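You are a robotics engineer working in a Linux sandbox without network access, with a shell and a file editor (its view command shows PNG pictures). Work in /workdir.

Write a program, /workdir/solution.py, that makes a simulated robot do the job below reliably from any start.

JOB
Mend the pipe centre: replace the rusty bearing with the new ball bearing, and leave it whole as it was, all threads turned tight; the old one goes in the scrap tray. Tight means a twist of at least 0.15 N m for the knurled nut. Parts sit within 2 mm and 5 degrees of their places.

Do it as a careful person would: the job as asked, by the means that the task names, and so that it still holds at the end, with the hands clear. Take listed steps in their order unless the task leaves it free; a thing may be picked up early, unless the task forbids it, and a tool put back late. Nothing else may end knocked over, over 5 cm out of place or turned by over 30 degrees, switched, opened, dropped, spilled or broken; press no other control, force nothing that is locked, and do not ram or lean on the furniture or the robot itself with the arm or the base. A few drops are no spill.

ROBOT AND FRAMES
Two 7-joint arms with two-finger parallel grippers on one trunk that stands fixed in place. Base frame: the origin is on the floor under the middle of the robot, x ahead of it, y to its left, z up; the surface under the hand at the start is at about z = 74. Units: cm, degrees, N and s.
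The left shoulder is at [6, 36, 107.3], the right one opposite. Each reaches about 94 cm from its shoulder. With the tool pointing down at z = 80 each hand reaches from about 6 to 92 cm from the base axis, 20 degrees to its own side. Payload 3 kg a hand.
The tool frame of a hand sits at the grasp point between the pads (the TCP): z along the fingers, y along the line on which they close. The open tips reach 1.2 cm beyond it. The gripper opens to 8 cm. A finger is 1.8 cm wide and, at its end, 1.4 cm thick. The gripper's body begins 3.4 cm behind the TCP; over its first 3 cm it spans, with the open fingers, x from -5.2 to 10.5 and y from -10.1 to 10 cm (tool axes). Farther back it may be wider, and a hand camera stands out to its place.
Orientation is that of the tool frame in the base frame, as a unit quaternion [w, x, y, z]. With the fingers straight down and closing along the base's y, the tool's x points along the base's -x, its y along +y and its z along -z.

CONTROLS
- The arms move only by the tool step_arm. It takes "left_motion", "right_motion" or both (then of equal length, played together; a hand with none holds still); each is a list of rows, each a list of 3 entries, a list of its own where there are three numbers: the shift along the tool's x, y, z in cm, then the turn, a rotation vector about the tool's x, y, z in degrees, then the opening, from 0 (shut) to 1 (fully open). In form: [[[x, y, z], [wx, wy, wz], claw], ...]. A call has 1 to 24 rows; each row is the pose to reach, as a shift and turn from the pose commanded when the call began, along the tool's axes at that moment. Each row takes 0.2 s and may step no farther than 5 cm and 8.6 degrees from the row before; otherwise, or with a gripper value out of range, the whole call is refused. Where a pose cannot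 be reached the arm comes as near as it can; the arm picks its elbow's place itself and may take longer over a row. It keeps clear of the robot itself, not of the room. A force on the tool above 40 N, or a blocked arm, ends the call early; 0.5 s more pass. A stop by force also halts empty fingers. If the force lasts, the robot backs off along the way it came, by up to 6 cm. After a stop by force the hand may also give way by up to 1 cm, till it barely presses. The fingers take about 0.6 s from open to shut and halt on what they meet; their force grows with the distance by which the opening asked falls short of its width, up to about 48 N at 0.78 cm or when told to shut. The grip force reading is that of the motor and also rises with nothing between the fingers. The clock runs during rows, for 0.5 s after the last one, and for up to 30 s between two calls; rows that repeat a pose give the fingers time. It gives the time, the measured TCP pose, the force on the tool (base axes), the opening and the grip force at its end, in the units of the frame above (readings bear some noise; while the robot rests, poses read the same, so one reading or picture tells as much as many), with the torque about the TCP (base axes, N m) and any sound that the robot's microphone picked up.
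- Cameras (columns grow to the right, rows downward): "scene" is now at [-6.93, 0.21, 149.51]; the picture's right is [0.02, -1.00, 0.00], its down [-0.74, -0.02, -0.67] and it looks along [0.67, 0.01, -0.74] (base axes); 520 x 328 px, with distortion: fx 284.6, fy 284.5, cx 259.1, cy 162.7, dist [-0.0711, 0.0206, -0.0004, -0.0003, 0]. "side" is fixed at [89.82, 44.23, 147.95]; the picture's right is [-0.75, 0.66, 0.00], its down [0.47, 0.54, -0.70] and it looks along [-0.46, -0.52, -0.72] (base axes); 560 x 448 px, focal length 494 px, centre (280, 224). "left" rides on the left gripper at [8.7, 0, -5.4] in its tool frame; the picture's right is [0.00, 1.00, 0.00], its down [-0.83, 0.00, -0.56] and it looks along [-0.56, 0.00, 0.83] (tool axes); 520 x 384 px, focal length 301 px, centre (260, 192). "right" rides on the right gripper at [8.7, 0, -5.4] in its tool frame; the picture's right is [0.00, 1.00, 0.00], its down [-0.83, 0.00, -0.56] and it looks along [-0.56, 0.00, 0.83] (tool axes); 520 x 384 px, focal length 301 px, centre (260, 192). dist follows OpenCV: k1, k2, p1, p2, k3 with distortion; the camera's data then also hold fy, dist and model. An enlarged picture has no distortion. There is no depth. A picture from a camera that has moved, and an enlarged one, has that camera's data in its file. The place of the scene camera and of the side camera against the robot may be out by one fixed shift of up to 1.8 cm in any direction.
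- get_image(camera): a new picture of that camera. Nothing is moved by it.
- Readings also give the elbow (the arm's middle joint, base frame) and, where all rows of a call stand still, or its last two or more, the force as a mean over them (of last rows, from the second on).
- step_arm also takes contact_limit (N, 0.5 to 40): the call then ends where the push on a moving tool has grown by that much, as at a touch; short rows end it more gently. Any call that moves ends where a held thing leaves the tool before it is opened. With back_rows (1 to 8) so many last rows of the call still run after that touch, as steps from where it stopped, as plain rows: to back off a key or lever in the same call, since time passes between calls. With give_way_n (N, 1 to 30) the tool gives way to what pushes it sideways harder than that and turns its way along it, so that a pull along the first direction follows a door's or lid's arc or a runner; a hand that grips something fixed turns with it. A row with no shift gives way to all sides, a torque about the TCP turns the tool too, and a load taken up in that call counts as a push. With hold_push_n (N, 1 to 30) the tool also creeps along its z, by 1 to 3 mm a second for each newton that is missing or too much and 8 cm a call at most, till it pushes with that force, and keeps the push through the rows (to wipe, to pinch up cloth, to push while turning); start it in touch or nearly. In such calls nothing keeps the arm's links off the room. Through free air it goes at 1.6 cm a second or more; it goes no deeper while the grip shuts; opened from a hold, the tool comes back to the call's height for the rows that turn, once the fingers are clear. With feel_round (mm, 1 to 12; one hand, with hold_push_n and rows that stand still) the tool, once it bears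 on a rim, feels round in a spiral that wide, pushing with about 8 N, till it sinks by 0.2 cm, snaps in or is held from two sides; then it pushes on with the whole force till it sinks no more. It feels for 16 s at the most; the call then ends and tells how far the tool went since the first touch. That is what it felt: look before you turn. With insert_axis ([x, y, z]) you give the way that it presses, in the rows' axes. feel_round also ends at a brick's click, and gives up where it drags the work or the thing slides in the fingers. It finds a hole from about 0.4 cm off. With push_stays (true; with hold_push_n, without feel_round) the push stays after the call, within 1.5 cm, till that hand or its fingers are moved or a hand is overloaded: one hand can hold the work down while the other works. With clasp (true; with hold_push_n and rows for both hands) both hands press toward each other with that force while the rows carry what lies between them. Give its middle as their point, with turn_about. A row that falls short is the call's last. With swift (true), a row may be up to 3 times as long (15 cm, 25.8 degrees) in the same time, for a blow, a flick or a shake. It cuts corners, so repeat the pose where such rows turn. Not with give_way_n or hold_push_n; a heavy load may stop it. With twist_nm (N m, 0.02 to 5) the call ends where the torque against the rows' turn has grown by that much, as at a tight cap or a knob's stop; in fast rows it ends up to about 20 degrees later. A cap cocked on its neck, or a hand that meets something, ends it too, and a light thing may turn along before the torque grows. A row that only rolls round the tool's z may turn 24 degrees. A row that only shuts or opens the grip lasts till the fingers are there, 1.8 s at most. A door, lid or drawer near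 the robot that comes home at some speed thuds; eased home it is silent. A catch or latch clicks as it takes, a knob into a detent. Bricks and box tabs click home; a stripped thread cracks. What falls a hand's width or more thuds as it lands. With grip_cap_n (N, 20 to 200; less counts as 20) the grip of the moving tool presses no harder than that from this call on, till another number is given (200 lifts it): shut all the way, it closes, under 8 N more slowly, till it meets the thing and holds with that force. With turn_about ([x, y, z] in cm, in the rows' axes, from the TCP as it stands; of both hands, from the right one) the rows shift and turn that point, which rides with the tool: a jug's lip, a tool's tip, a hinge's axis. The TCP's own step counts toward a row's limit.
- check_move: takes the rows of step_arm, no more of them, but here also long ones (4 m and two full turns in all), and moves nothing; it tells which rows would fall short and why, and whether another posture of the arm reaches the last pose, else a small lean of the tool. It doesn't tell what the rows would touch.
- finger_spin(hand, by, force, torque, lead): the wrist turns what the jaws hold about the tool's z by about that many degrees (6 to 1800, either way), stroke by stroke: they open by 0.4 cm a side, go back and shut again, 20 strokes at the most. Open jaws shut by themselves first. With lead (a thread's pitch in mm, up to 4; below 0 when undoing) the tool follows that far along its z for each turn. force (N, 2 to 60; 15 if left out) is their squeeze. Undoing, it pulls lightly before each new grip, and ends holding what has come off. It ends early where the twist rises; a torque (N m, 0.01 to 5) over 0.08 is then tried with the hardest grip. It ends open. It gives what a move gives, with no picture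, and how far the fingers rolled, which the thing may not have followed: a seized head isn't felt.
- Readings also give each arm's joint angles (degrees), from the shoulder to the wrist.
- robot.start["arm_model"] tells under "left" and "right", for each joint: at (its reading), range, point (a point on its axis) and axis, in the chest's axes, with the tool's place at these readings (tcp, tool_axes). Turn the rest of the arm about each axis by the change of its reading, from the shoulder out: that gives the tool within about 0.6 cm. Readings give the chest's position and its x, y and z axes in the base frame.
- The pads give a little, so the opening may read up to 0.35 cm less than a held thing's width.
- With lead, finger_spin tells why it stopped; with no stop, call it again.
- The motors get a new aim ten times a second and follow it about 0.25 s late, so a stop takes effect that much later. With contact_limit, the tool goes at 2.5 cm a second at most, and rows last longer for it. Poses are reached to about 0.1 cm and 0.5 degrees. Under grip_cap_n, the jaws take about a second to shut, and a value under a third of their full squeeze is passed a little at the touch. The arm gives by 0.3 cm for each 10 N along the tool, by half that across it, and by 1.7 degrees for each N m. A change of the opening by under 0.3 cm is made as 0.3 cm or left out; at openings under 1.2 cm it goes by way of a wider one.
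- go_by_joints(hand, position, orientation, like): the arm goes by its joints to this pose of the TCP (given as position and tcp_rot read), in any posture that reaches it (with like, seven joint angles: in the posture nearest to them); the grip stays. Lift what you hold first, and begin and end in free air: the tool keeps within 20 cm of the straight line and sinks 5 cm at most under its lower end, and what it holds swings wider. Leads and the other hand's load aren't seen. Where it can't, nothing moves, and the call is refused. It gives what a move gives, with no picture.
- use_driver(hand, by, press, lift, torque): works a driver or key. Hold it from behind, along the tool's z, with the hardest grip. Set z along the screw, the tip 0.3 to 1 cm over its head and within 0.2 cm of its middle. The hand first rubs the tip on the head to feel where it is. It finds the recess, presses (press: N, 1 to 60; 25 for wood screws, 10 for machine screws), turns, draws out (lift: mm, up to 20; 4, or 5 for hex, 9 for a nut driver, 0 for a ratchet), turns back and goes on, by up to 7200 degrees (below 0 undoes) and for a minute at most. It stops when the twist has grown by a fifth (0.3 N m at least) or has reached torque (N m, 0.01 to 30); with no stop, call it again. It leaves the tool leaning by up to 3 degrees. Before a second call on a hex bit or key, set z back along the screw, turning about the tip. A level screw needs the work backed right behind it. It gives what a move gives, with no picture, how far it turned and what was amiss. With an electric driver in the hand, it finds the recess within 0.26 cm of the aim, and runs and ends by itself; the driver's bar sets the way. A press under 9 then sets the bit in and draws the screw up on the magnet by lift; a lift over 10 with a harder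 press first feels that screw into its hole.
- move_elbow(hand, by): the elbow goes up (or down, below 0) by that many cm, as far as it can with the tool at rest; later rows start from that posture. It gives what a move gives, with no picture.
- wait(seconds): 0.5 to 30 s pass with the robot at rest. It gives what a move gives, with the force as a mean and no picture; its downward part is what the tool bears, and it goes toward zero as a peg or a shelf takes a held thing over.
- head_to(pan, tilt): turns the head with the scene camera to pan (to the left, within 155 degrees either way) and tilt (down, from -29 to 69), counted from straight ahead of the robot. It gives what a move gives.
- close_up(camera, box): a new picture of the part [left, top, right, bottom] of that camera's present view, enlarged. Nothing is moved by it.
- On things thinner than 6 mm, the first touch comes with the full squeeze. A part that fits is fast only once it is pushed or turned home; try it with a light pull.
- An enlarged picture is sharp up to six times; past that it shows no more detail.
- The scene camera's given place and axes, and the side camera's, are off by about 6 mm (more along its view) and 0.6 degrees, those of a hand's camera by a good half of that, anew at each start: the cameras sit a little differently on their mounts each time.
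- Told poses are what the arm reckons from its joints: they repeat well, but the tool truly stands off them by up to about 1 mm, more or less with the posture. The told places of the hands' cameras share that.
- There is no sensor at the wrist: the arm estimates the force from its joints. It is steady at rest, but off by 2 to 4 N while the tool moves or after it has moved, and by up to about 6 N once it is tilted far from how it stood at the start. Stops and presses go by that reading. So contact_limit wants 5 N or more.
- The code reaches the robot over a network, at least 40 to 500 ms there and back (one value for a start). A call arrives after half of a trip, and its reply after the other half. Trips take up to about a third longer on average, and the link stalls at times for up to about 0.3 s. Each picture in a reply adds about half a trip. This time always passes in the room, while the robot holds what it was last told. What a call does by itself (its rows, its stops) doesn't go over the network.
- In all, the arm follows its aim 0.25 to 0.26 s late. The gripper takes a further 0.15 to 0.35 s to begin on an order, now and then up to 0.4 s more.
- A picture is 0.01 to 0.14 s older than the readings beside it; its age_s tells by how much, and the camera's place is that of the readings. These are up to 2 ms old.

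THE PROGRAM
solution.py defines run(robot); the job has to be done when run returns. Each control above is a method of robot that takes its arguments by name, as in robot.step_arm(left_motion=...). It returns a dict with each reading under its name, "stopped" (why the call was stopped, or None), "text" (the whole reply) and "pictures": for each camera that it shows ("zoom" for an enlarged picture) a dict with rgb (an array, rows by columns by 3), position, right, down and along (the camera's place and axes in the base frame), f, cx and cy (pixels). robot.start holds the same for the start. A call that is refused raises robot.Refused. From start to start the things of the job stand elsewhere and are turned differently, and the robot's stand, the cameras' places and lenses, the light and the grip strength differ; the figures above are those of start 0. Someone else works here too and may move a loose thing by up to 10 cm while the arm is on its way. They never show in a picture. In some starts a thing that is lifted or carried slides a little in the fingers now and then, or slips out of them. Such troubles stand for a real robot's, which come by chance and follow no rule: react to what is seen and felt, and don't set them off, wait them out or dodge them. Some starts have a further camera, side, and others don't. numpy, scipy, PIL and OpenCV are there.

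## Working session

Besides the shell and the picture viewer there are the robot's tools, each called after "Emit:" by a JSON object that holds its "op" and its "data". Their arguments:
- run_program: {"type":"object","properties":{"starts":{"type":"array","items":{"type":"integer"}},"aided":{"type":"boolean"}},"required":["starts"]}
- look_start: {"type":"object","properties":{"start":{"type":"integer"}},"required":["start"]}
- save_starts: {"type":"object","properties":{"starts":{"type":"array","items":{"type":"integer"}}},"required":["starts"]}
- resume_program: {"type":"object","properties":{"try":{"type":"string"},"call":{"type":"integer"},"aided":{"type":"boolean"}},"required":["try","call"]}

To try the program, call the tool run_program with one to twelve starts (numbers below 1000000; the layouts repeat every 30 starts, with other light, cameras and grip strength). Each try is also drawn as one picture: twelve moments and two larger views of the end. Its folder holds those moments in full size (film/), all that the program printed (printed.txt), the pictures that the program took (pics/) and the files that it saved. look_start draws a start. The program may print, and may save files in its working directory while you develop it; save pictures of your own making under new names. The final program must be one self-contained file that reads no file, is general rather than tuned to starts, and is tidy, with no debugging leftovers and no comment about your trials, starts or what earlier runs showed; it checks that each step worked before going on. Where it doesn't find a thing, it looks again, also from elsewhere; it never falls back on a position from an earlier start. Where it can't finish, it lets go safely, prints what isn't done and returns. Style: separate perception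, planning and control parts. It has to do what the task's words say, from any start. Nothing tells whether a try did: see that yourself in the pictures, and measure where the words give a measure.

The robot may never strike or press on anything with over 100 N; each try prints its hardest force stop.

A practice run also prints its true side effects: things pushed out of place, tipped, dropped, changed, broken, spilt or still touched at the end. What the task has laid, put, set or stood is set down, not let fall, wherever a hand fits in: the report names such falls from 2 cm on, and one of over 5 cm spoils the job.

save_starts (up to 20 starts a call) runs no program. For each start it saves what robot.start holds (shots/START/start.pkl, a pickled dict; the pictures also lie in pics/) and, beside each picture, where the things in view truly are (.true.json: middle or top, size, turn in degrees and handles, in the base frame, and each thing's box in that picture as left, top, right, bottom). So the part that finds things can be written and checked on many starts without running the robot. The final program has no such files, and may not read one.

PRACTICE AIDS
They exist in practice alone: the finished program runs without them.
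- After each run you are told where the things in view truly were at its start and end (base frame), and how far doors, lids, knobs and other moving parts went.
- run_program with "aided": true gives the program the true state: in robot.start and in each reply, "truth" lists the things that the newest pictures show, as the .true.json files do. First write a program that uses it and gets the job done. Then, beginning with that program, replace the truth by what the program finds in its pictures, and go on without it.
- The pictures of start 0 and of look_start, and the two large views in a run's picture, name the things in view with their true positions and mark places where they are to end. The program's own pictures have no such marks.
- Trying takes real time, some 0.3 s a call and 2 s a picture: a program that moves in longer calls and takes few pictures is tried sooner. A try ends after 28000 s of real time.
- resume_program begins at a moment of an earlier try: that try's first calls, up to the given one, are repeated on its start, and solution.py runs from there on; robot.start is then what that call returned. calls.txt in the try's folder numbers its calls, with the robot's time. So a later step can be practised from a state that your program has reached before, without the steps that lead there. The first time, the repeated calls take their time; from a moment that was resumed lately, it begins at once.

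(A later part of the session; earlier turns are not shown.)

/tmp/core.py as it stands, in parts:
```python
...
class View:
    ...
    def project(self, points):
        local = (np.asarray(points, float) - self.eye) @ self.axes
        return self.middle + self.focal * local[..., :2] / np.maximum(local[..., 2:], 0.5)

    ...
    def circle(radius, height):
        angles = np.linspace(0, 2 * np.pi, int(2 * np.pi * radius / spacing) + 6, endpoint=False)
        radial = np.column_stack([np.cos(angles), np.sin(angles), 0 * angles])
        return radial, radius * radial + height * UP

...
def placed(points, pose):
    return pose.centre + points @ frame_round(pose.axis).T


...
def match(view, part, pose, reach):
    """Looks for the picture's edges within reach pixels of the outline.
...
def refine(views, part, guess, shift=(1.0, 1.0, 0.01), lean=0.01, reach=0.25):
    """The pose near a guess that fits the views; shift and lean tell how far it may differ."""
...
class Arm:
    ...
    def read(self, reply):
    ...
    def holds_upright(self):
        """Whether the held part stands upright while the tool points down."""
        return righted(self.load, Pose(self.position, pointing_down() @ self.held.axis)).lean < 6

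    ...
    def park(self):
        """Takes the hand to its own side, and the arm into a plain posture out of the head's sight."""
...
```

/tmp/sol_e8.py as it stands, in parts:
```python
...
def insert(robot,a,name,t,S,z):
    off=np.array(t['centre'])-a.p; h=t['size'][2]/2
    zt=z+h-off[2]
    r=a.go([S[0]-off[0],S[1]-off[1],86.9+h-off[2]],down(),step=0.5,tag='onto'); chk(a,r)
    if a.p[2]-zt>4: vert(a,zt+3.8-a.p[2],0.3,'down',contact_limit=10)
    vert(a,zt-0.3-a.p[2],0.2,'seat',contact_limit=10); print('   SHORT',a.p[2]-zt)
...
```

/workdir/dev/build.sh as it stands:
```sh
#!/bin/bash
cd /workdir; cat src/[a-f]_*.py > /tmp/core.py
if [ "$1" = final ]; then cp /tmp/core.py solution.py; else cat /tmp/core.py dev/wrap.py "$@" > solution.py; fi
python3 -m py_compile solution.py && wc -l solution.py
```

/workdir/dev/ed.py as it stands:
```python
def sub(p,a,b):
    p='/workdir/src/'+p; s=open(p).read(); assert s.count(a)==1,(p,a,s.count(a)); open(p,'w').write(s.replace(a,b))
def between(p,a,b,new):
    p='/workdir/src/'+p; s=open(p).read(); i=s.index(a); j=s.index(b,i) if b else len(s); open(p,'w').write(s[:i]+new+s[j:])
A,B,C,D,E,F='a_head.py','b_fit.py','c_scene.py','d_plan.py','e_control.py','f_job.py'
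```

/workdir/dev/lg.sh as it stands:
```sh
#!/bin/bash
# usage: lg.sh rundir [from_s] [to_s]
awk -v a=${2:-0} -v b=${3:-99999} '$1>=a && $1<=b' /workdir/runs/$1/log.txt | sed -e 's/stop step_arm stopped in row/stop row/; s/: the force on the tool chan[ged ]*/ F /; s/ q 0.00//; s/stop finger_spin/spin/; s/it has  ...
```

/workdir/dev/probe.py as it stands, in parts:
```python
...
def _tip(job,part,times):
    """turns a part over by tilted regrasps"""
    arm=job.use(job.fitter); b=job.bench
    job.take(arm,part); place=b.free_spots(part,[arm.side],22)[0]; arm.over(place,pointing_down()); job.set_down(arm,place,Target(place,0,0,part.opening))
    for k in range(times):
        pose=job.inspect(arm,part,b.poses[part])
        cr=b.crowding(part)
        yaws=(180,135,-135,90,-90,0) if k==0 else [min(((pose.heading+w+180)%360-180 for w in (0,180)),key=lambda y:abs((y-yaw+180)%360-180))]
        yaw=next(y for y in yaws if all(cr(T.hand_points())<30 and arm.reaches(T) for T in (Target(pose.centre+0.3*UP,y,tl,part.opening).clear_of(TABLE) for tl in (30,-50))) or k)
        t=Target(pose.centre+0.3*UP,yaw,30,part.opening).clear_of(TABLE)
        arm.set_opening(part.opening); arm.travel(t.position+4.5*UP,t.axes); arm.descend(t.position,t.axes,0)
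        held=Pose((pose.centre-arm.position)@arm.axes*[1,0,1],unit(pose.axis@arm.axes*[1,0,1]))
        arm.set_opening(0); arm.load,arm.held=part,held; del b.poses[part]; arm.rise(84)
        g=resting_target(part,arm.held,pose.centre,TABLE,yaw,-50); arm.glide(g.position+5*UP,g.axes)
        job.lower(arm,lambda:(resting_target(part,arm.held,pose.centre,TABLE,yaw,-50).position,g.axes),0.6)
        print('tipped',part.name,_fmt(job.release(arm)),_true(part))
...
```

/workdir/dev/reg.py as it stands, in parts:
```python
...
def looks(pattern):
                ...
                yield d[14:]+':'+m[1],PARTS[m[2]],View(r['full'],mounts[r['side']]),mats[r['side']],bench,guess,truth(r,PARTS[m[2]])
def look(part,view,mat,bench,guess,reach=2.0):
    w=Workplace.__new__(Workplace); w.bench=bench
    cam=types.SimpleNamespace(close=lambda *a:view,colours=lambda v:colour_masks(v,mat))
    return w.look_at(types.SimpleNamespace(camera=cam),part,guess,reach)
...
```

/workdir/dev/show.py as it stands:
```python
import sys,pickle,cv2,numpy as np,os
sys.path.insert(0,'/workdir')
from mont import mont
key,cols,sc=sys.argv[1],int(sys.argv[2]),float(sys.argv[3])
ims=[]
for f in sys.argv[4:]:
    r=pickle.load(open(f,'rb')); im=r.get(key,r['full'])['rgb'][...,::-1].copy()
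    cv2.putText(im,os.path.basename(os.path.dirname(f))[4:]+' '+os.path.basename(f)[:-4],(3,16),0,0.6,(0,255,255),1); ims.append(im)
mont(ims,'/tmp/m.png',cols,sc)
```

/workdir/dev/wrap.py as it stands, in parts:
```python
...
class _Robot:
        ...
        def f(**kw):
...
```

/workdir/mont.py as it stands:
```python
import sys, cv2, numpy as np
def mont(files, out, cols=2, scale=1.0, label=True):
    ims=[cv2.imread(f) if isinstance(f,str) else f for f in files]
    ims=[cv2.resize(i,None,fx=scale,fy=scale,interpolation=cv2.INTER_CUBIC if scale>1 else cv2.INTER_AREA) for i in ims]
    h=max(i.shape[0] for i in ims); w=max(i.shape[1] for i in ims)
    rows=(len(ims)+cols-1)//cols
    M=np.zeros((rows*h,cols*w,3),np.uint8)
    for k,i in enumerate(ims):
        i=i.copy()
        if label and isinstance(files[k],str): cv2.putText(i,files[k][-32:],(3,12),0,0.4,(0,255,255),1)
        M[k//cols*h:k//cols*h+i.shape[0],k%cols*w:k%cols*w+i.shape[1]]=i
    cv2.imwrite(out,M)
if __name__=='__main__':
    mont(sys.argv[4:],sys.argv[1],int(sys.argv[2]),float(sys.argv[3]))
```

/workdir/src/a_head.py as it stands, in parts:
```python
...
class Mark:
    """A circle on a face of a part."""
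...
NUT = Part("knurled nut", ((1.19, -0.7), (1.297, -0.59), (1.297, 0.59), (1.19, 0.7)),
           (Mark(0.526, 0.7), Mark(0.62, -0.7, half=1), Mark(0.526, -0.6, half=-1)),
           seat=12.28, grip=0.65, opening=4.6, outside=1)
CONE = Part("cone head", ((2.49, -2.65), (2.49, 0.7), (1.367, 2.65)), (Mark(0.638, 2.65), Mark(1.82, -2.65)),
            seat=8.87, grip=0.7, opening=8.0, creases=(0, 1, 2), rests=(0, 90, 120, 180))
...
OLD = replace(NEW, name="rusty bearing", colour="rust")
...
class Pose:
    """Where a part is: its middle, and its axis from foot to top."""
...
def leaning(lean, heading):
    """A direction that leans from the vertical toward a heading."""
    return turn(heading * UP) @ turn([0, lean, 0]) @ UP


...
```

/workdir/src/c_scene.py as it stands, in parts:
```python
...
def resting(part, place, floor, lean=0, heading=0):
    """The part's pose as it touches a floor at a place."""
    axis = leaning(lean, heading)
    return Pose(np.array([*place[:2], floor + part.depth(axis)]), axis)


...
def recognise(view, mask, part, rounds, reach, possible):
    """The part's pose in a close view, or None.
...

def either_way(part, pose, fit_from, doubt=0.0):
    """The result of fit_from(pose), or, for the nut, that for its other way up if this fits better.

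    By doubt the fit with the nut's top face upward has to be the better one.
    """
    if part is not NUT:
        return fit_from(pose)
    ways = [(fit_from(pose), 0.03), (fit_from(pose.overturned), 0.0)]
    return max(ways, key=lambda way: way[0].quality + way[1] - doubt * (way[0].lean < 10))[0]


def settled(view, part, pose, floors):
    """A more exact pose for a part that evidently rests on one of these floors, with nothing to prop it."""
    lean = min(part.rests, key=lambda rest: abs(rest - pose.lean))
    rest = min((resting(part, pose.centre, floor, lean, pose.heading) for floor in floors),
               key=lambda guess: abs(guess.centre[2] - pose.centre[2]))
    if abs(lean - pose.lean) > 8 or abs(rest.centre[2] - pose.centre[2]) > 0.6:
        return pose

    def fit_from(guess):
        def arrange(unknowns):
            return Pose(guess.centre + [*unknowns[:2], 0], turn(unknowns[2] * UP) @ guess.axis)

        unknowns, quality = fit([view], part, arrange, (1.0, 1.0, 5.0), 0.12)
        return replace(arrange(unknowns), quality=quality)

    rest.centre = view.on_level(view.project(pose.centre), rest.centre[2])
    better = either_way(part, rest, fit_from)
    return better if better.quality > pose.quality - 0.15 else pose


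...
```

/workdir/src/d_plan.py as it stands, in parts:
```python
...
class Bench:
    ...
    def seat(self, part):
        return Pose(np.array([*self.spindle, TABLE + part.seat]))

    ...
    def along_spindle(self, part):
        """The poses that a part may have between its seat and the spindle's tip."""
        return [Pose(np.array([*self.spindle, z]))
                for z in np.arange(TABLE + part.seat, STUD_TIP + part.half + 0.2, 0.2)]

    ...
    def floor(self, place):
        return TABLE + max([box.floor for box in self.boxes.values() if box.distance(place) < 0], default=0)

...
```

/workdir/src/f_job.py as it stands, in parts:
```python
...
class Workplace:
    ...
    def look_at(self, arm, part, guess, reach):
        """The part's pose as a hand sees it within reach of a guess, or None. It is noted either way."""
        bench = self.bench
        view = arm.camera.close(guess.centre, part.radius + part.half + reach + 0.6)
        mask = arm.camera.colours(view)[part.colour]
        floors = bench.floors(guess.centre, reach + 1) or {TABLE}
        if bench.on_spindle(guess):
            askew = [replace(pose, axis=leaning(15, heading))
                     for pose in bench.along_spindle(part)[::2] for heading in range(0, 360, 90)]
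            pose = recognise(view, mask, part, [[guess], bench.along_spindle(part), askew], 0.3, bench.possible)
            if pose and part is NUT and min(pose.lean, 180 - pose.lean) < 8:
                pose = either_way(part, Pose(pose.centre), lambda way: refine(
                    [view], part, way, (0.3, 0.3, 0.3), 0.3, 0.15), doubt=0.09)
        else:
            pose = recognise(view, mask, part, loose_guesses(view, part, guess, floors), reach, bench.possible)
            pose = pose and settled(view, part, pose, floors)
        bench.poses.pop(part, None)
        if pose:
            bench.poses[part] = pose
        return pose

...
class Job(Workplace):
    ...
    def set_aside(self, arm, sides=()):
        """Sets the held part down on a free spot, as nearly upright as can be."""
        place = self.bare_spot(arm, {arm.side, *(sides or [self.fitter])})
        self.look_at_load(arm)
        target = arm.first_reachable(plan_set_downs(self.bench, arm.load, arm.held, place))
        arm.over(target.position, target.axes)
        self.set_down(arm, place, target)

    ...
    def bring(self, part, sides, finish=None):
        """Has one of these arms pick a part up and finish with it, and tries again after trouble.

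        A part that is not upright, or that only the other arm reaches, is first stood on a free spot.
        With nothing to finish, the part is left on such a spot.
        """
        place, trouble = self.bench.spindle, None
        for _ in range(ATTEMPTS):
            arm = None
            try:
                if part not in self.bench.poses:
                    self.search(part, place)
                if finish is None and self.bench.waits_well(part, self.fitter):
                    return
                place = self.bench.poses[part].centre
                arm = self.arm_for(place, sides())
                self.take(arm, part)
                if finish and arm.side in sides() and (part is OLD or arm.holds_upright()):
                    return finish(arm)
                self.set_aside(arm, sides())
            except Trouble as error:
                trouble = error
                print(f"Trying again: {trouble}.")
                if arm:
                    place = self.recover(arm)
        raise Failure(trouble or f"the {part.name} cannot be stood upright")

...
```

View /tmp/m.png

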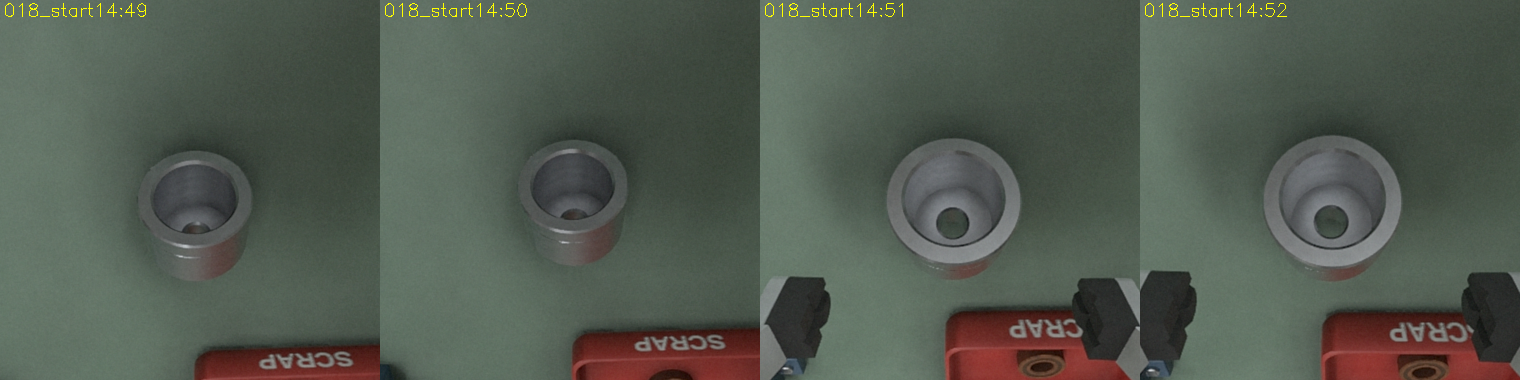

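```bash
cd /workdir; sed -i 's/def look(part,view,mat,bench,guess,reach=2.0)/def look(part,view,mat,bench,guess,reach=3.0)/' dev/reg.py; python3 dev/reg.py '0[12][01789]_*' cone tilted | awk '{print}' | cut -c1-100 & python3 dev/reg.py '0[12][01789]_*' nut > /tmp/o2; wait; cat /tmp/o2
```

```text
ok  018_start14:40 [37.12 14.1  76.49] 90 q0.77 ([37.1, 14.2, 76.5], 90) 3.4
ok  018_start14:41 [37.13 14.16 76.49] 90 q0.79 ([37.1, 14.2, 76.5], 90) 3.4
ok  018_start14:42 [37.12 14.16 76.49] 90 q0.66 ([37.1, 14.2, 76.5], 90) 3.5
ok  018_start14:46 [39.54  7.71 76.51] 120 q0.72 ([39.5, 7.8, 76.5], 120) 6.9
ok  018_start14:47 [39.58  7.73 76.51] 120 q0.73 ([39.5, 7.8, 76.5], 120) 6.9
ok  018_start14:49 [39.55  7.72 76.51] 120 q0.73 ([39.5, 7.8, 76.5], 120) 6.7
ok  018_start14:50 [39.55  7.71 76.51] 120 q0.69 ([39.5, 7.8, 76.5], 120) 6.8
BAD 018_start14:51 [37.93  7.67 77.18] 22 q0.55 ([39.5, 7.8, 76.5], 120) 10.5
ok  018_start14:52 [39.43  7.74 76.51] 120 q0.53 ([39.5, 7.8, 76.5], 120) 10.8
ok  018_start14:54 [36.16  8.4  76.49] 90 q0.54 ([36.1, 8.5, 76.5], 90) 3.6
ok  018_start14:55 [36.14  8.37 76.49] 90 q0.52 ([36.1, 8.5, 76.5], 90) 11.2
ok  018_start14:56 [36.17  8.42 76.49] 90 q0.66 ([36.1, 8.5, 76.5], 90) 3.9
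ok  020_start4:58 [ 41.2  -19.06  76.49] 90 q0.47 ([41.3, -19.1, 76.5], 90) 13.0
ok  020_start4:59 [ 41.2  -19.07  76.49] 90 q0.46 ([41.3, -19.1, 76.5], 90) 12.0
ok  021_start8:43 [40.99 -9.1  76.49] 90 q0.79 ([41.0, -9.0, 76.5], 90) 3.7
ok  021_start8:44 [40.98 -9.08 76.49] 90 q0.74 ([41.0, -9.0, 76.5], 90) 3.6
ok  021_start8:46 [40.61 -9.14 76.47] 180 q0.78 ([40.6, -9.1, 76.6], 180) 0.7
ok  021_start8:47 [40.48 -9.08 76.65] 180 q0.50 ([40.6, -9.1, 76.6], 180) 11.6
BAD 021_start8:49 [42.41 -9.16 76.75] 135 q0.59 ([40.6, -9.1, 76.6], 180) 12.0
ok  021_start8:50 [40.49 -9.18 76.65] 180 q0.55 ([40.6, -9.1, 76.6], 180) 12.0
ok  021_start8:55 [39.43 -9.22 76.49] 90 q0.54 ([39.4, -9.2, 76.5], 90) 11.3
ok  021_start8:56 [39.46 -9.24 76.49] 90 q0.53 ([39.4, -9.2, 76.5], 90) 11.1
22 looks 2 bad; q pct [0.46 0.47 0.66]
BAD 017_start2:16 [57.38  5.46 86.75] 180 q0.51 ([57.0, 5.0, 86.3], 0) 0.6
BAD 018_start3:25 [40.92  5.01 74.7 ] 180 q0.85 None 0.2
BAD 018_start3:57 [40.9   5.01 74.7 ] 180 q0.90 None 0.2
BAD 018_start3:58 [40.9   5.01 74.7 ] 180 q0.85 None 0.2
BAD 018_start3:66 [56.49  5.29 86.56] 180 q0.44 ([57.0, 5.0, 86.2], 179) 0.7
BAD 018_start3:79 [56.48  5.28 86.53] 180 q0.44 ([57.0, 4.9, 86.2], 178) 0.6
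BAD 018_start3:86 [56.48  5.3  86.57] 180 q0.44 ([57.0, 5.0, 86.2], 179) 0.6
BAD 018_start5:62 [40.9  -9.99 74.7 ] 180 q0.93 None 0.2
BAD 018_start5:63 [40.9  -9.99 74.7 ] 180 q0.91 None 0.2
BAD 018_start5:64 [40.88 -9.98 74.7 ] 180 q0.84 None 0.2
BAD 018_start5:73 [57.11 -9.31 86.56] 0 q0.55 ([57.0, -10.0, 86.2], 178) 0.6
BAD 018_start5:78 [57.05 -9.44 86.43] 0 q0.49 ([57.0, -10.0, 86.2], 178) 0.6
BAD 018_start5:79 [ 56.58 -10.28  86.5 ] 180 q0.45 ([57.0, -10.0, 86.2], 178) 0.7
BAD 018_start5:81 [57.07 -9.3  86.56] 180 q0.47 ([57.0, -10.0, 86.2], 178) 0.6
BAD 018_start5:86 [ 56.85 -10.45  86.48] 180 q0.49 ([57.0, -10.0, 86.2], 178) 0.6
BAD 018_start5:99 [57.08 -9.33 86.57] 0 q0.54 ([57.0, -10.0, 86.2], 178) 0.6
BAD 018_start5:100 [57.1  -9.33 86.58] 180 q0.47 ([57.0, -10.0, 86.2], 178) 0.6
BAD 018_start5:108 [57.08 -9.35 86.55] 180 q0.46 ([57.0, -10.0, 86.2], 179) 0.7
BAD 020_start0:73 [41.03 -3.55 74.7 ] 180 q0.34 ([41.1, -4.4, 75.3], 90) 3.8
BAD 020_start0:79 [41.22 -4.87 75.23] 28 q0.46 ([41.1, -4.9, 75.3], 90) 4.1
257 looks 20 bad; q pct [0.55 0.66 0.85]
```

```bash
cd /workdir; cat >> dev/reg.py <<'E'
sys.path.insert(0,'/workdir'); from mont import mont
def draw(view,part,pose,txt='',half=150):
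    im=np.clip(view.rgb[...,::-1]**0.8*3.3,0,255).astype(np.uint8).copy()
    if pose:
        p,n,e,c=match(view,part,pose,2.0); px=view.project(placed(p,pose))
        for a,b,k,nn in zip(px,e,c,n):
            cv2.circle(im,(int(a[0]*16),int(a[1]*16)),16,(0,255,0) if k and abs((a-b)@nn)<1.3 else (0,0,255),-1,cv2.LINE_AA,4)
    h,w=im.shape[:2]; im=cv2.resize(im[max(0,h//2-half):h//2+half,max(0,w//2-half):w//2+half],(380,380),interpolation=cv2.INTER_CUBIC)
    cv2.putText(im,txt,(3,16),0,0.55,(0,255,255),1); return im
E
cat > dev/ov.py <<'E'
import sys; A=sys.argv[1:]; __name__='lib'
exec(open('/workdir/dev/reg.py').read())
ims=[]
for a in A[1:]:
  for tag,part,view,mat,bench,guess,t in looks(a.split(':')[0]):
    if tag==a:
        on=np.linalg.norm(guess[:2]-bench.spindle)<0.8
        p=look(part,view,mat,bench,bench.seat(part) if on else resting(part,guess,bench.floor(guess)))
        print(tag,p,t and (t['centre'],t['tilt'])); ims.append(draw(view,part,p,tag,int(A[0])))
mont(ims,'/tmp/m.png',4,1)
E
rm -f /tmp/m.png; python3 dev/ov.py 150 017_start2:16 018_start3:66 018_start5:73 018_start5:86 020_start0:73 020_start0:79 021_start8:49 020_start4:58; grep 'p16' runs/017_start2/log.txt; W=150 dev/lg.sh 020_start0 800 1100
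```

```text
017_start2:16 Pose(centre=array([57.38,  5.46, 86.75]), axis=array([-0., -0., -1.]), quality=0.5096153846153846) ([57.0, 5.0, 86.3], 0)
018_start3:66 Pose(centre=array([56.49,  5.29, 86.56]), axis=array([ 0., -0., -1.]), quality=0.4368932038834951) ([57.0, 5.0, 86.2], 179)
018_start5:73 Pose(centre=array([57.11, -9.31, 86.56]), axis=array([-0.,  0.,  1.]), quality=0.5480769230769231) ([57.0, -10.0, 86.2], 178)
018_start5:86 Pose(centre=array([ 56.85, -10.45,  86.48]), axis=array([ 0., -0., -1.]), quality=0.4854368932038835) ([57.0, -10.0, 86.2], 178)
020_start0:73 Pose(centre=array([41.03, -3.55, 74.7 ]), axis=array([0., 0., 1.]), quality=0.3627450980392157) ([41.1, -4.4, 75.3], 90)
020_start0:79 Pose(centre=array([41.22, -4.87, 75.22]), axis=array([-0.41, -0.2 ,  0.89]), quality=0.4854368932038835) ([41.1, -4.9, 75.3], 90)
021_start8:49 Pose(centre=array([40.48, -9.21, 76.65]), axis=array([ 0., -0., -1.]), quality=0.5304659498207885) ([40.6, -9.1, 76.6], 180)
020_start4:58 Pose(centre=array([ 41.2 , -19.06,  76.49]), axis=array([ 1., -0.,  0.]), quality=0.4778761061946903) ([41.3, -19.1, 76.5], 90)
  61.0 # 41 p16 look r knurled nut [56.94  5.04 86.24] lean 0.8 q 0.69 true [57.0, 5.0, 86.3] 0 
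  61.0 # 42 p16   short right hand would fall short: row 4, 5 (row 4: joint 7 at its end (1 is at the shoulder); short by 0.0 cm and 7
  61.0 # 42 p16 first_reachable !! the right hand finds no free way there
  61.0 # 42 p16 take !! the right hand finds no free way there
  61.0 # 43 p16   short right hand would fall short: row 4, 5 (row 4: joint 7 at its end (1 is at the shoulder); short by 0.0 cm and 7
  61.0 # 44 p16   short right hand would fall short: row 4, 5, 6 (row 4: joint 7 at its end (1 is at the shoulder); short by 0.0 cm an
  61.0 # 45 p16   target [56.94  5.04 89.9 ] 45 0 4.6
 801.5 #313 p66 look r nut [40.83 -4.96 74.7 ] lean 180.0 q 0.89 true [40.9, -5.0, 74.7] 180 
 801.5 #314 p66 target [40.83 -4.96 75.57] 0 30 4.6
 811.4 #318 p67 look r nut [40.88 -4.97 74.7 ] lean 180.0 q 0.87 true [40.9, -5.0, 74.7] 180 
 826.6 #324 p67 took nut 2.45 [133, 19, -89, 155, -32, 5, 79]
 830.7 #329 p69 load nut [0.49 0.08 1.08] [40.49 -4.87 89.59] lean 136.5 true [40.6, -4.9, 89.9] 150
 830.7 #330 p69 target [41.04 -3.85 75.73] 90 -45 4.6
 854.2 #339 p70 load nut [0.33 0.02 0.86] [41.01 -4.69 75.3 ] lean 104.0 true [41.0, -4.7, 75.4] 105
 869.9 #346 p71 look r nut [40.99 -4.31 75.3 ] lean 90.0 q 1.00 true [41.1, -4.4, 75.3] 90 
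 872.7 #349 p72 look r nut [41. -4.3 75.3] lean 90.0 q 1.00 true [41.1, -4.4, 75.3] 90 
 872.7 #350 p72 target [41. -4.3 75.6] 90 30 4.6
 884.5 #354 p73 look r nut [41.03 -4.19 75.3 ] lean 90.0 q 0.73 true [41.1, -4.4, 75.3] 90 
 899.7 #360 p73 took nut 2.45 [84, 3, -43, 147, 70, 25, -111]
 905.1 #364 p75 load nut [0.42 0.02 0.34] [40.57 -4.9 90.12] lean 133.5 true [40.7, -4.9, 90.2] 60
 905.1 #365 p75 target [41.15 -4.98 75.9 ] 0 30 4.6
 923.6 #372 p76 load nut [0.41 0.06 0.36] [40.9 -4.92 75.17] lean 109.4 true [41.0, -5.0, 75.3] 90
 934.7 #378 p77 look r nut [40.98 -4.88 75.3 ] lean 90.0 q 0.99 true [41.1, -4.9, 75.3] 90 
 938.5 #381 p78 look r nut [41.02 -4.87 75.3 ] lean 90.0 q 0.99 true [41.1, -4.9, 75.3] 90 
 938.5 #382 p78 target [41.02 -4.87 75.6 ] 0 30 4.6
 948.2 #386 p79 look r nut [41.09 -4.87 75.3 ] lean 90.0 q 0.71 true [41.1, -4.9, 75.3] 90 
 964.0 #392 p79 took nut 2.45 [129, 17, -87, 153, -42, 6, 87]
 967.1 #396 p81 load nut [0.18 0.08 0.2 ] [40.76 -5. 90.17] lean 64.4 true [40.8, -5.1, 90.1] 60
 967.1 #397 p81 target [41.04 -4.69 75.54] 90 -50 4.6
 988.5 #404 p82 load nut [ 0.17 -0.01 0.23] [41.06 -4.98 75.46] lean 12.5 true [41.1, -5.0, 75.4] 10
1001.8 #410 p83 look r nut [41.02 -4.94 74.7 ] lean 0.0 q 0.95 true [41.0, -5.0, 74.7] 0 
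1004.5 #413 p84 look r nut [41. -4.92 74.7 ] lean 0.0 q 0.95 true [41.0, -5.0, 74.7] 0 
1012.8 #417 p85 look r nut [41.05 -4.94 74.7 ] lean 0.0 q 0.93 true [41.0, -5.0, 74.7] 0 
1027.5 #423 p85 took nut 2.45 [101, 7, -59, 143, 10, 34, 34]
1029.7 #425 p86 load nut [0.09 0.04 0.62] [56.92 -4.89 89.4 ] lean 0.0 true [56.9, -5.0, 89.4] 0
1038.1 #429 p86 stop row 8 (right hand) F [57.02, -5.0, 87.87] [-0.2, 0.9, -0.2] 2.45 
1040.1 #431 p87 load nut [0.03 0.03 0.67] [56.98 -4.97 87.2 ] lean 0.3 true [57.0, -5.0, 87.2] 0
```

View /tmp/m.png

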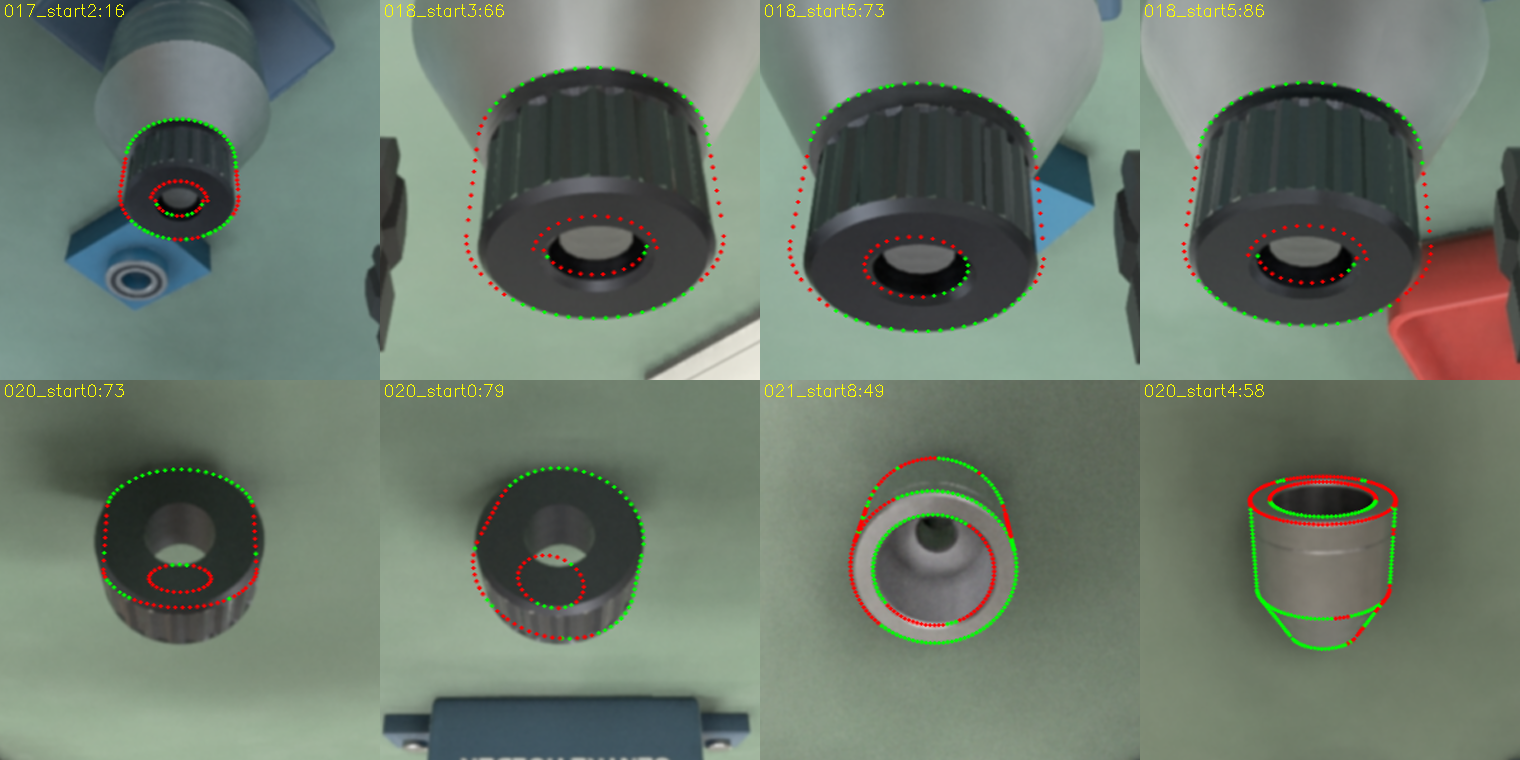

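```bash
cd /workdir; cat > /tmp/t.py <<'E'
import sys; sys.argv=['x']; __name__='lib'
exec(open('/workdir/dev/reg.py').read())
L=[x for x in looks('0[12]*') if x[1] is CONE and x[6] and np.linalg.norm(x[5][:2]-x[6]['centre'][:2])<3]
T=[x for x in L if x[6]['tilt']>60]; U=[x for x in L if x[6]['tilt']<2][::8]
def best(x):
    t=x[6]; return max((refine([x[2]],CONE,Pose(np.array(t['centre']),leaning(t['tilt'],h)),(.1,.1,.1),3,.3) for h in range(0,360 if t['tilt']%180 else 1,15)),key=lambda p:p.quality)
PT=[best(x) for x in T]; PU=[best(x) for x in U]
for c,cr,r in ((0,(1,2),1.76),(0,(0,1,2),1.82),(.06,(0,2,3),1.82),(.1,(0,2,3),1.82),(.1,(1,2,3),1.82),(.1,(2,3),1.82),(.14,(0,2,3),1.82),(.1,(0,2,3),1.92)):
    prof=CONE.profile if not c else ((2.49-c,-2.65),(2.49,-2.65+c),*CONE.profile[1:])
    part=replace(CONE,profile=prof,creases=cr,marks=(CONE.marks[0],Mark(r,-2.65)))
    q=np.array([refine([x[2]],part,p,(.3,.3,.1),3,.2).quality for x,p in zip(T,PT)]); u=np.array([refine([x[2]],part,p,(.3,.3,.1),3,.2).quality for x,p in zip(U,PU)])
    print(c,cr,r,'tilted',round(q.mean(),3),np.sort(q)[:5],'upright',round(u.mean(),3),np.sort(u)[:3])
E
python3 /tmp/t.py > /tmp/o1 &
cat > /tmp/t2.py <<'E'
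import sys; sys.argv=['x']; __name__='lib'
exec(open('/workdir/dev/reg.py').read())
pos=[];neg=[]
for tag,part,view,mat,bench,guess,t in looks('0[12][01789]_*'):
    if np.linalg.norm(guess[:2]-bench.spindle)>0.8: continue
    there=part is NUT and t and np.linalg.norm(np.array(t['centre'][:2])-bench.spindle)<0.8
    if part is not NUT and len(neg)>40: continue
    fits=[[refine([view],NUT,w,(0.06,0.06,0.3),0.3,0.15) for w in (g,g.overturned)] for g in bench.along_spindle(NUT)[::2]]
    up,dn=(max((f[k] for f in fits),key=lambda p:p.quality) for k in (0,1))
    if there:
        pos.append((up.quality,dn.quality,t['tilt'],up.centre[2]-t['centre'][2],dn.centre[2]-t['centre'][2]))
        if t['tilt']>4 or up.quality<0.6 or abs(pos[-1][3])>0.1: print(tag,np.array(pos[-1]),t['centre'][2])
    else: neg.append(max(up.quality,dn.quality))
p=np.array(pos); u=p[p[:,2]<5]; print('upright',len(u),np.percentile(u[:,0],[0,5,50]),'margin',np.percentile(u[:,0]-u[:,1],[0,5,50]),'dz',np.percentile(u[:,3],[0,5,50,95,100])); print('neg',len(neg),np.sort(neg)[-6:])
E
python3 /tmp/t2.py; wait; cat /tmp/o1
```

```text
017_start4:17 [ 0.77  0.61  0.   -0.15 -0.14] 86.3
018_start3:65 [  0.54   0.55 178.    -0.01  -0.01] 86.2
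018_start3:66 [  0.56   0.6  179.     0.01   0.01] 86.2
018_start3:67 [  0.66   0.78 179.    -0.03  -0.02] 86.2
018_start3:76 [  0.57   0.67 179.     0.01   0.01] 86.2
018_start3:77 [  0.56   0.75 178.    -0.     0.01] 86.2
018_start3:78 [  0.5    0.66 178.    -0.01  -0.02] 86.2
018_start3:79 [  0.58   0.57 178.    -0.02  -0.02] 86.2
018_start3:80 [  0.7    0.75 178.    -0.01  -0.01] 86.2
018_start3:83 [  0.59   0.59 178.     0.02   0.02] 86.2
018_start3:84 [  0.58   0.71 178.     0.03   0.03] 86.2
018_start3:85 [  0.55   0.7  178.     0.01   0.01] 86.2
018_start3:86 [  0.57   0.58 179.     0.03   0.03] 86.2
018_start3:87 [  0.69   0.76 179.    -0.04  -0.03] 86.2
018_start3:90 [  0.55   0.66 179.     0.01   0.01] 86.2
018_start3:91 [  0.54   0.73 178.     0.02   0.02] 86.2
018_start3:92 [  0.57   0.72 179.     0.01   0.01] 86.2
018_start3:93 [  0.54   0.69 178.     0.03   0.02] 86.2
018_start3:94 [  0.59   0.6  179.    -0.01  -0.01] 86.2
018_start3:95 [  0.54   0.6  178.     0.02   0.02] 86.2
018_start3:96 [  0.65   0.79 178.    -0.04  -0.03] 86.2
018_start5:56 [  0.59   0.55 178.    -0.01  -0.01] 86.2
018_start5:57 [  0.54   0.7  179.    -0.    -0.01] 86.2
018_start5:58 [  0.64   0.75 179.    -0.02  -0.02] 86.2
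018_start5:71 [  0.58   0.75 179.    -0.    -0.01] 86.2
018_start5:72 [  0.54   0.59 179.     0.02   0.02] 86.2
018_start5:73 [  0.53   0.58 178.     0.01   0.  ] 86.2
018_start5:74 [  0.72   0.73 178.     0.01   0.02] 86.2
018_start5:77 [  0.56   0.69 178.     0.01   0.02] 86.2
018_start5:78 [  0.53   0.68 178.    -0.    -0.01] 86.2
018_start5:79 [  0.57   0.56 178.    -0.01  -0.  ] 86.2
018_start5:80 [  0.62   0.76 178.     0.01   0.01] 86.2
018_start5:81 [  0.55   0.56 178.    -0.01  -0.01] 86.2
018_start5:82 [  0.63   0.8  178.    -0.02  -0.02] 86.2
018_start5:85 [  0.65   0.79 178.     0.     0.  ] 86.2
018_start5:86 [  0.54   0.51 178.    -0.01  -0.01] 86.2
018_start5:87 [  0.57   0.74 179.    -0.02  -0.01] 86.2
018_start5:88 [  0.56   0.59 179.     0.02   0.02] 86.2
018_start5:89 [  0.65   0.83 179.    -0.03  -0.03] 86.2
018_start5:98 [  0.58   0.58 178.    -0.01  -0.  ] 86.2
018_start5:99 [  0.56   0.57 178.     0.02   0.02] 86.2
018_start5:100 [  0.55   0.57 178.     0.01   0.01] 86.2
018_start5:101 [  0.63   0.74 178.    -0.04  -0.04] 86.2
018_start5:104 [  0.6    0.72 180.    -0.01  -0.02] 86.2
018_start5:105 [  0.53   0.66 179.     0.     0.01] 86.2
018_start5:106 [  0.56   0.68 179.    -0.    -0.  ] 86.2
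018_start5:107 [  0.54   0.7  180.    -0.    -0.  ] 86.2
018_start5:108 [  0.56   0.58 179.     0.01   0.01] 86.2
018_start5:109 [  0.65   0.77 179.    -0.01  -0.01] 86.2
020_start10:50 [ 0.54  0.38  0.   -0.03 -0.03] 86.3
021_start1:58 [ 0.55  0.37  0.   -0.07 -0.08] 86.3
upright 73 [0.54 0.67 0.77] margin [0.14 0.15 0.16] dz [-0.15 -0.08 -0.04  0.    0.03]
neg 46 [0.18 0.19 0.19 0.2  0.23 0.27]
0 (1, 2) 1.76 tilted 0.707 [0.56 0.58 0.58 0.6  0.63] upright 0.771 [0.7  0.72 0.72]
0 (0, 1, 2) 1.82 tilted 0.711 [0.59 0.62 0.62 0.63 0.63] upright 0.771 [0.7  0.72 0.72]
0.06 (0, 2, 3) 1.82 tilted 0.707 [0.55 0.63 0.64 0.64 0.66] upright 0.772 [0.71 0.71 0.73]
0.1 (0, 2, 3) 1.82 tilted 0.699 [0.58 0.6  0.6  0.63 0.63] upright 0.769 [0.71 0.72 0.72]
0.1 (1, 2, 3) 1.82 tilted 0.647 [0.52 0.57 0.58 0.6  0.61] upright 0.769 [0.71 0.72 0.72]
0.1 (2, 3) 1.82 tilted 0.67 [0.5  0.56 0.57 0.6  0.61] upright 0.769 [0.71 0.72 0.72]
0.14 (0, 2, 3) 1.82 tilted 0.664 [0.54 0.54 0.56 0.57 0.59] upright 0.762 [0.68 0.7  0.72]
0.1 (0, 2, 3) 1.92 tilted 0.669 [0.51 0.55 0.55 0.56 0.57] upright 0.769 [0.71 0.72 0.72]
```

```bash
cd /workdir; cat > /tmp/e.py <<'E'
exec(open('/workdir/dev/ed.py').read())
between(C,"def either_way(","def settled(",'''def either_way(part, pose, fit_from, doubt=0.0):
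    """The result of fit_from(pose), or, for a nut that lies flat, that for its other way up if this fits better.

    By doubt the fit with the nut's top face upward has to be the better one.
    """
    if part is not NUT or abs(pose.axis[2]) < 0.9:
        return fit_from(pose)
    ways = [(fit_from(pose), 0.03), (fit_from(pose.overturned), 0.0)]
    return max(ways, key=lambda way: way[0].quality + way[1] - doubt * (way[0].lean < 10))[0]


def on_spindle(view, mask, part, guess, bench):
    """The part's pose on the spindle in a close view, or None."""
    upright = bench.along_spindle(part)

    def on_axis(way):
        return max((refine([view], part, replace(pose, axis=way.axis), (0.06, 0.06, 0.3), 0.3, 0.15)
                    for pose in upright[::2]), key=lambda pose: pose.quality)

    if part is NUT:
        pose = either_way(part, upright[0], on_axis, doubt=0.06)
        if pose.quality > 0.45:
            return pose
    askew = [replace(pose, axis=leaning(15, heading)) for pose in upright[::2] for heading in range(0, 360, 90)]
    return recognise(view, mask, part, [[guess], upright, askew], 0.3, bench.possible)


''')
between(F,"            askew = [replace","        else:\n            pose = recognise","            pose = on_spindle(view, mask, part, guess, bench)\n")
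sub(F,'''                if finish and arm.side in sides() and (part is OLD or arm.holds_upright()):
                    return finish(arm)
                self.set_aside(arm, sides())
''','''                upright = arm.holds_upright()
                if finish and arm.side in sides() and (upright or part is OLD):
                    return finish(arm)
                self.set_aside(arm, sides())
                if not upright:
                    arm.park()
''')
E
python3 /tmp/e.py
python3 - <<'E'
s=open('/workdir/dev/probe.py').read()
s=s.replace("for tl in (30,-50))) or k)","for tl in (30,-50))) or k or y==0)").replace("(180,135,-135,90,-90,0)","(180,135,-135,90,-90,120,-120,60,-60,0)")
open('/workdir/dev/probe.py','w').write(s)
E
python3 dev/reg.py '0[12][01789]_*' nut | grep -v None; printf 'nut2 cone1\nnut1 new1\ncone2 nut2\ncone1 nut1\n' > /tmp/modes.txt; dev/build.sh dev/probe.py
```

```text
BAD 018_start5:56 [ 57.01 -10.04  86.19] 0 q0.59 ([57.0, -10.0, 86.2], 178) 0.4
BAD 020_start0:73 [41.03 -3.55 74.7 ] 180 q0.34 ([41.1, -4.4, 75.3], 90) 3.6
BAD 020_start0:79 [41.22 -4.87 75.23] 28 q0.46 ([41.1, -4.9, 75.3], 90) 3.7
257 looks 9 bad; q pct [0.51 0.58 0.84]
1705 solution.py
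```

Emit:
{"op": "run_program", "data": {"starts": [12,13,9,2], "aided": true}}

```text
start 12: the program ran to its end; ended at 1590 s after 732 calls; force stops 0; side effects: none; picture: runs/022_start12/film.png
truly, at the start (base frame, cm): ball bearing middle [71.1, -20.8, 76.5], turned -114.0 degrees; cone head middle [62.0, -10.0, 82.8], turned -90.0 degrees; knurled nut middle [62.0, -10.0, 86.3], turned -90.0 degrees; scrap top [60.0, 15.0, 74.4], turned -87.0 degrees; scrap tray middle [60.0, 15.0, 75.4], turned -87.0 degrees; bearing carton middle [71.1, -20.8, 75.0], turned -120.0 degrees
truly, at the end (base frame, cm): ball bearing middle [62.0, -10.0, 83.1], turned -105.0 degrees; cone head middle [62.1, -10.0, 82.8], turned 2.0 degrees; knurled nut middle [62.0, -10.0, 86.3], turned -12.0 degrees; rusty bearing middle [59.9, 15.1, 74.9], turned -90.0 degrees; scrap top [60.0, 15.0, 74.4], turned -87.0 degrees; scrap tray middle [60.0, 15.0, 75.4], turned -87.0 degrees
MODE cone2 nut2
tipped cone head [ 52.11 -31.79  76.49] lean 90.0 q 0.79 true [52.1, -31.8, 76.5] 90
tipped cone head [ 51.84 -31.52  76.65] lean 180.0 q 0.60 true [51.9, -31.5, 76.6] 180
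Trying again: the fingers do not get down to the cone head.
tipped knurled nut [ 42.01 -10.21  75.3 ] lean 90.0 q 1.00 true [41.9, -10.2, 75.3] 90
tipped knurled nut [ 41.83 -10.24  74.7 ] lean 180.0 q 0.96 true [41.8, -10.3, 74.7] 180
Trying again: the right hand finds no free way there.
Trying again: the knurled nut is not where it was.
done
calls 732 pics 126 real 787 ['twist 0.47']

start 13: the program crashed; ended at 462 s after 152 calls; force stops 0; side effects: pc bearing old was dropped, not set down; picture: runs/022_start13/film.png
truly, at the start (base frame, cm): ball bearing middle [74.4, -29.0, 76.5], turned -98.0 degrees; cone head middle [72.0, -5.0, 82.8], turned -90.0 degrees; knurled nut middle [72.0, -5.0, 86.3], turned -90.0 degrees; scrap top [70.0, 20.0, 74.4], turned -87.0 degrees; bearing carton middle [74.4, -29.0, 75.0], turned -104.0 degrees; scrap tray middle [70.0, 20.0, 75.4], turned -87.0 degrees
truly, at the end (base frame, cm): ball bearing middle [72.0, -5.0, 80.9], turned -90.0 degrees; spacer sleeve middle [72.0, -5.0, 82.0], turned -91.0 degrees; ball bearing middle [74.4, -29.0, 76.5], turned -98.0 degrees; cone head middle [60.1, -20.9, 76.7], turned -89.0 degrees; knurled nut middle [55.9, -5.0, 74.7], turned 86.0 degrees; rusty bearing middle [72.2, 11.8, 75.8], turned 9.0 degrees; scrap top [70.0, 20.0, 74.4], turned -87.0 degrees; leaflet middle [94.9, -6.0, 87.3], turned -98.0 degrees; bearing carton middle [74.4, -29.0, 75.0], turned -104.0 degrees; scrap tray middle [70.0, 20.0, 75.4], turned -87.0 degrees
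MODE cone1 nut1
Trying again: the cone head slipped out of the fingers.
Trying again: the rusty bearing slipped out of the fingers.
calls 152 pics 39 real 220 []
Traceback (most recent call last):
  File "solution.py", line 1654, in run
    try: _run(_Robot(robot))
         ~~~~^^^^^^^^^^^^^^^
  File "solution.py", line 1704, in _run
    step()
    ~~~~^^
  File "solution.py", line 1584, in <lambda>
    ("put the rusty bearing in the scrap tray", lambda: self.bring(OLD, self.tray_sides, self.scrap)),
                                                        ~~~~~~~~~~^^^^^^^^^^^^^^^^^^^^^^^^^^^^^^^^^^
  File "solution.py", line 1535, in bring
    self.search(part, place)
    ~~~~~~~~~~~^^^^^^^^^^^^^
  File "solution.py", line 1638, in new
    try: r=old(s,*a,**k)
           ~~~^^^^^^^^^^
  File "solution.py", line 1318, in search
    raise Failure(f"the {part.name} is nowhere to be seen")
<run_path>.Failure: the rusty bearing is nowhere to be seen

start 9: the program ran to its end; ended at 1082 s after 429 calls; force stops 0; side effects: none; picture: runs/022_start9/film.png
truly, at the start (base frame, cm): ball bearing middle [41.5, -21.1, 76.5], turned -69.0 degrees; cone head middle [57.0, -5.0, 82.8], turned -90.0 degrees; knurled nut middle [57.0, -5.0, 86.3], turned -90.0 degrees; scrap top [55.0, 20.0, 74.4], turned -87.0 degrees; scrap tray middle [55.0, 20.0, 75.4], turned -87.0 degrees; bearing carton middle [41.5, -21.1, 75.0], turned -75.0 degrees; leaflet middle [81.9, 7.1, 87.3], turned -102.0 degrees
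truly, at the end (base frame, cm): ball bearing middle [57.0, -5.0, 83.1], turned -68.0 degrees; cone head middle [57.0, -5.0, 82.8], turned 64.0 degrees; knurled nut middle [57.0, -5.0, 86.3], turned 15.0 degrees; rusty bearing middle [55.0, 19.9, 74.9], turned -82.0 degrees; scrap top [55.0, 20.0, 74.4], turned -87.0 degrees; bearing carton middle [41.5, -21.1, 75.0], turned -75.0 degrees; scrap tray middle [55.0, 20.0, 75.4], turned -87.0 degrees
MODE nut2 cone1
tipped cone head [45.08  2.93 76.49] lean 90.0 q 0.84 true [45.1, 3.0, 76.5] 90
tipped knurled nut [40.91 -4.83 75.3 ] lean 90.0 q 1.00 true [40.8, -4.8, 75.3] 90
tipped knurled nut [41.07 -5.07 74.7 ] lean 180.0 q 0.89 true [41.0, -5.0, 74.7] 180
done
calls 429 pics 82 real 511 ['wist 0.45']

start 2: the program ran to its end; ended at 1156 s after 437 calls; force stops 0; side effects: none; picture: runs/022_start2/film.png
truly, at the start (base frame, cm): ball bearing middle [43.5, -4.4, 76.5], turned -90.0 degrees; cone head middle [57.0, 5.0, 82.8], turned -90.0 degrees; knurled nut middle [57.0, 5.0, 86.3], turned -90.0 degrees; scrap top [55.0, 30.0, 74.4], turned -87.0 degrees; scrap tray middle [55.0, 30.0, 75.4], turned -87.0 degrees; bearing carton middle [43.5, -4.4, 75.0], turned -96.0 degrees; leaflet middle [78.8, 12.8, 87.3], turned -92.0 degrees
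truly, at the end (base frame, cm): ball bearing middle [57.0, 5.0, 83.1], turned -120.0 degrees; cone head middle [57.0, 5.0, 82.8], turned -90.0 degrees; knurled nut middle [57.0, 5.0, 86.3], turned -3.0 degrees; rusty bearing middle [55.2, 29.9, 74.9], turned -90.0 degrees; scrap top [55.0, 29.8, 74.4], turned -87.0 degrees; scrap tray middle [55.0, 29.8, 75.4], turned -87.0 degrees
MODE nut1 new1
tipped new bearing [34.61 19.15 75.74] lean 90.0 q 0.70 true [34.6, 19.1, 75.8] 90
Trying again: the new bearing does not stay in one place.
tipped knurled nut [42.13 10.94 75.3 ] lean 90.0 q 0.93 true [42.2, 10.9, 75.3] 90
done
calls 437 pics 84 real 524 ['wist 0.43']
```

```bash
cd /workdir; W=170 dev/lg.sh 022_start13 290 470; rm -f /tmp/m.png; python3 dev/show.py full 4 0.75 $(for n in 028 029 030 031 032 033 034 035 036 037 038 039; do echo /workdir/runs/022_start13/p$n.pkl; done)
```

```text
 290.0 # 66 p21 look r cone [71.9 -4.98 82.87] lean 0.7 q 0.75 true [72.0, -5.0, 82.8] 0 
 303.8 # 74 p21 stop row 5 (right hand): the held thing left the tool; [71.81, -4.99, 88.87] [1.6, 0.0, -0.8] 0.0 
 305.4 # 75 p21 take !! the cone slipped out of the fingers
 319.9 # 82 p22 look r cone [71.92 -4.97 82.87] lean 0.8 q 0.80 true [72.0, -5.0, 82.8] 0 
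 319.9 # 82 p22 search done cone
 321.7 # 85 p23 look r cone [71.94 -4.98 82.86] lean 0.8 q 0.77 true [72.0, -5.0, 82.8] 0 
 336.3 # 93 p23 took cone 4.98 [22, 41, 5, 80, -4, 58, 27]
 338.4 # 96 p25 load cone [-0.02 -0.01 0.62] [ 60. -20.94 91.44] lean 0.4 true [60.1, -21.0, 91.4] 0
 351.2 #103 p26 load cone [-0.03 0.03 0.64] [ 60.05 -20.9 76.67] lean 0.0 true [60.1, -20.9, 76.7] 0
 355.4 #106 p27 look r cone [ 60.01 -20.92 76.65] lean 0.0 q 0.74 true [60.1, -20.9, 76.7] 0 
 367.2 #111 p28 look l rusty [71.94 -5.1 83.14] lean 0.4 q 0.88 true [72.0, -5.0, 83.1] 0 
 380.3 #119 p28 took rusty 3.4 [27, 55, 9, 60, -8, 66, 35]
 380.3 #120 p29 load rusty [ 0.02 -0.11 0.81] [71.91 -5.22 89.12] lean 0.2 true [72.0, -5.1, 89.1] 0
 383.4 #122 p29 stop row 5 (left hand): the held thing left the tool; [70.95, 9.09, 90.08] [0.4, -0.7, -0.9] 0.0 
 415.9 #137 p34 look l rusty None true [72.2, 11.8, 75.8] 90 guess [72.43 12.6 74.5 ]
 434.5 #143 p36 look l rusty None true [72.2, 11.8, 75.8] 90 guess [72.34 11.66 74.9 ]
 461.3 #152 p39 look r rusty None true [72.2, 11.8, 75.8] 90 guess [71.95 -4.97 83.1 ]
 461.3 #152 p39 search !! the rusty is nowhere to be seen
```

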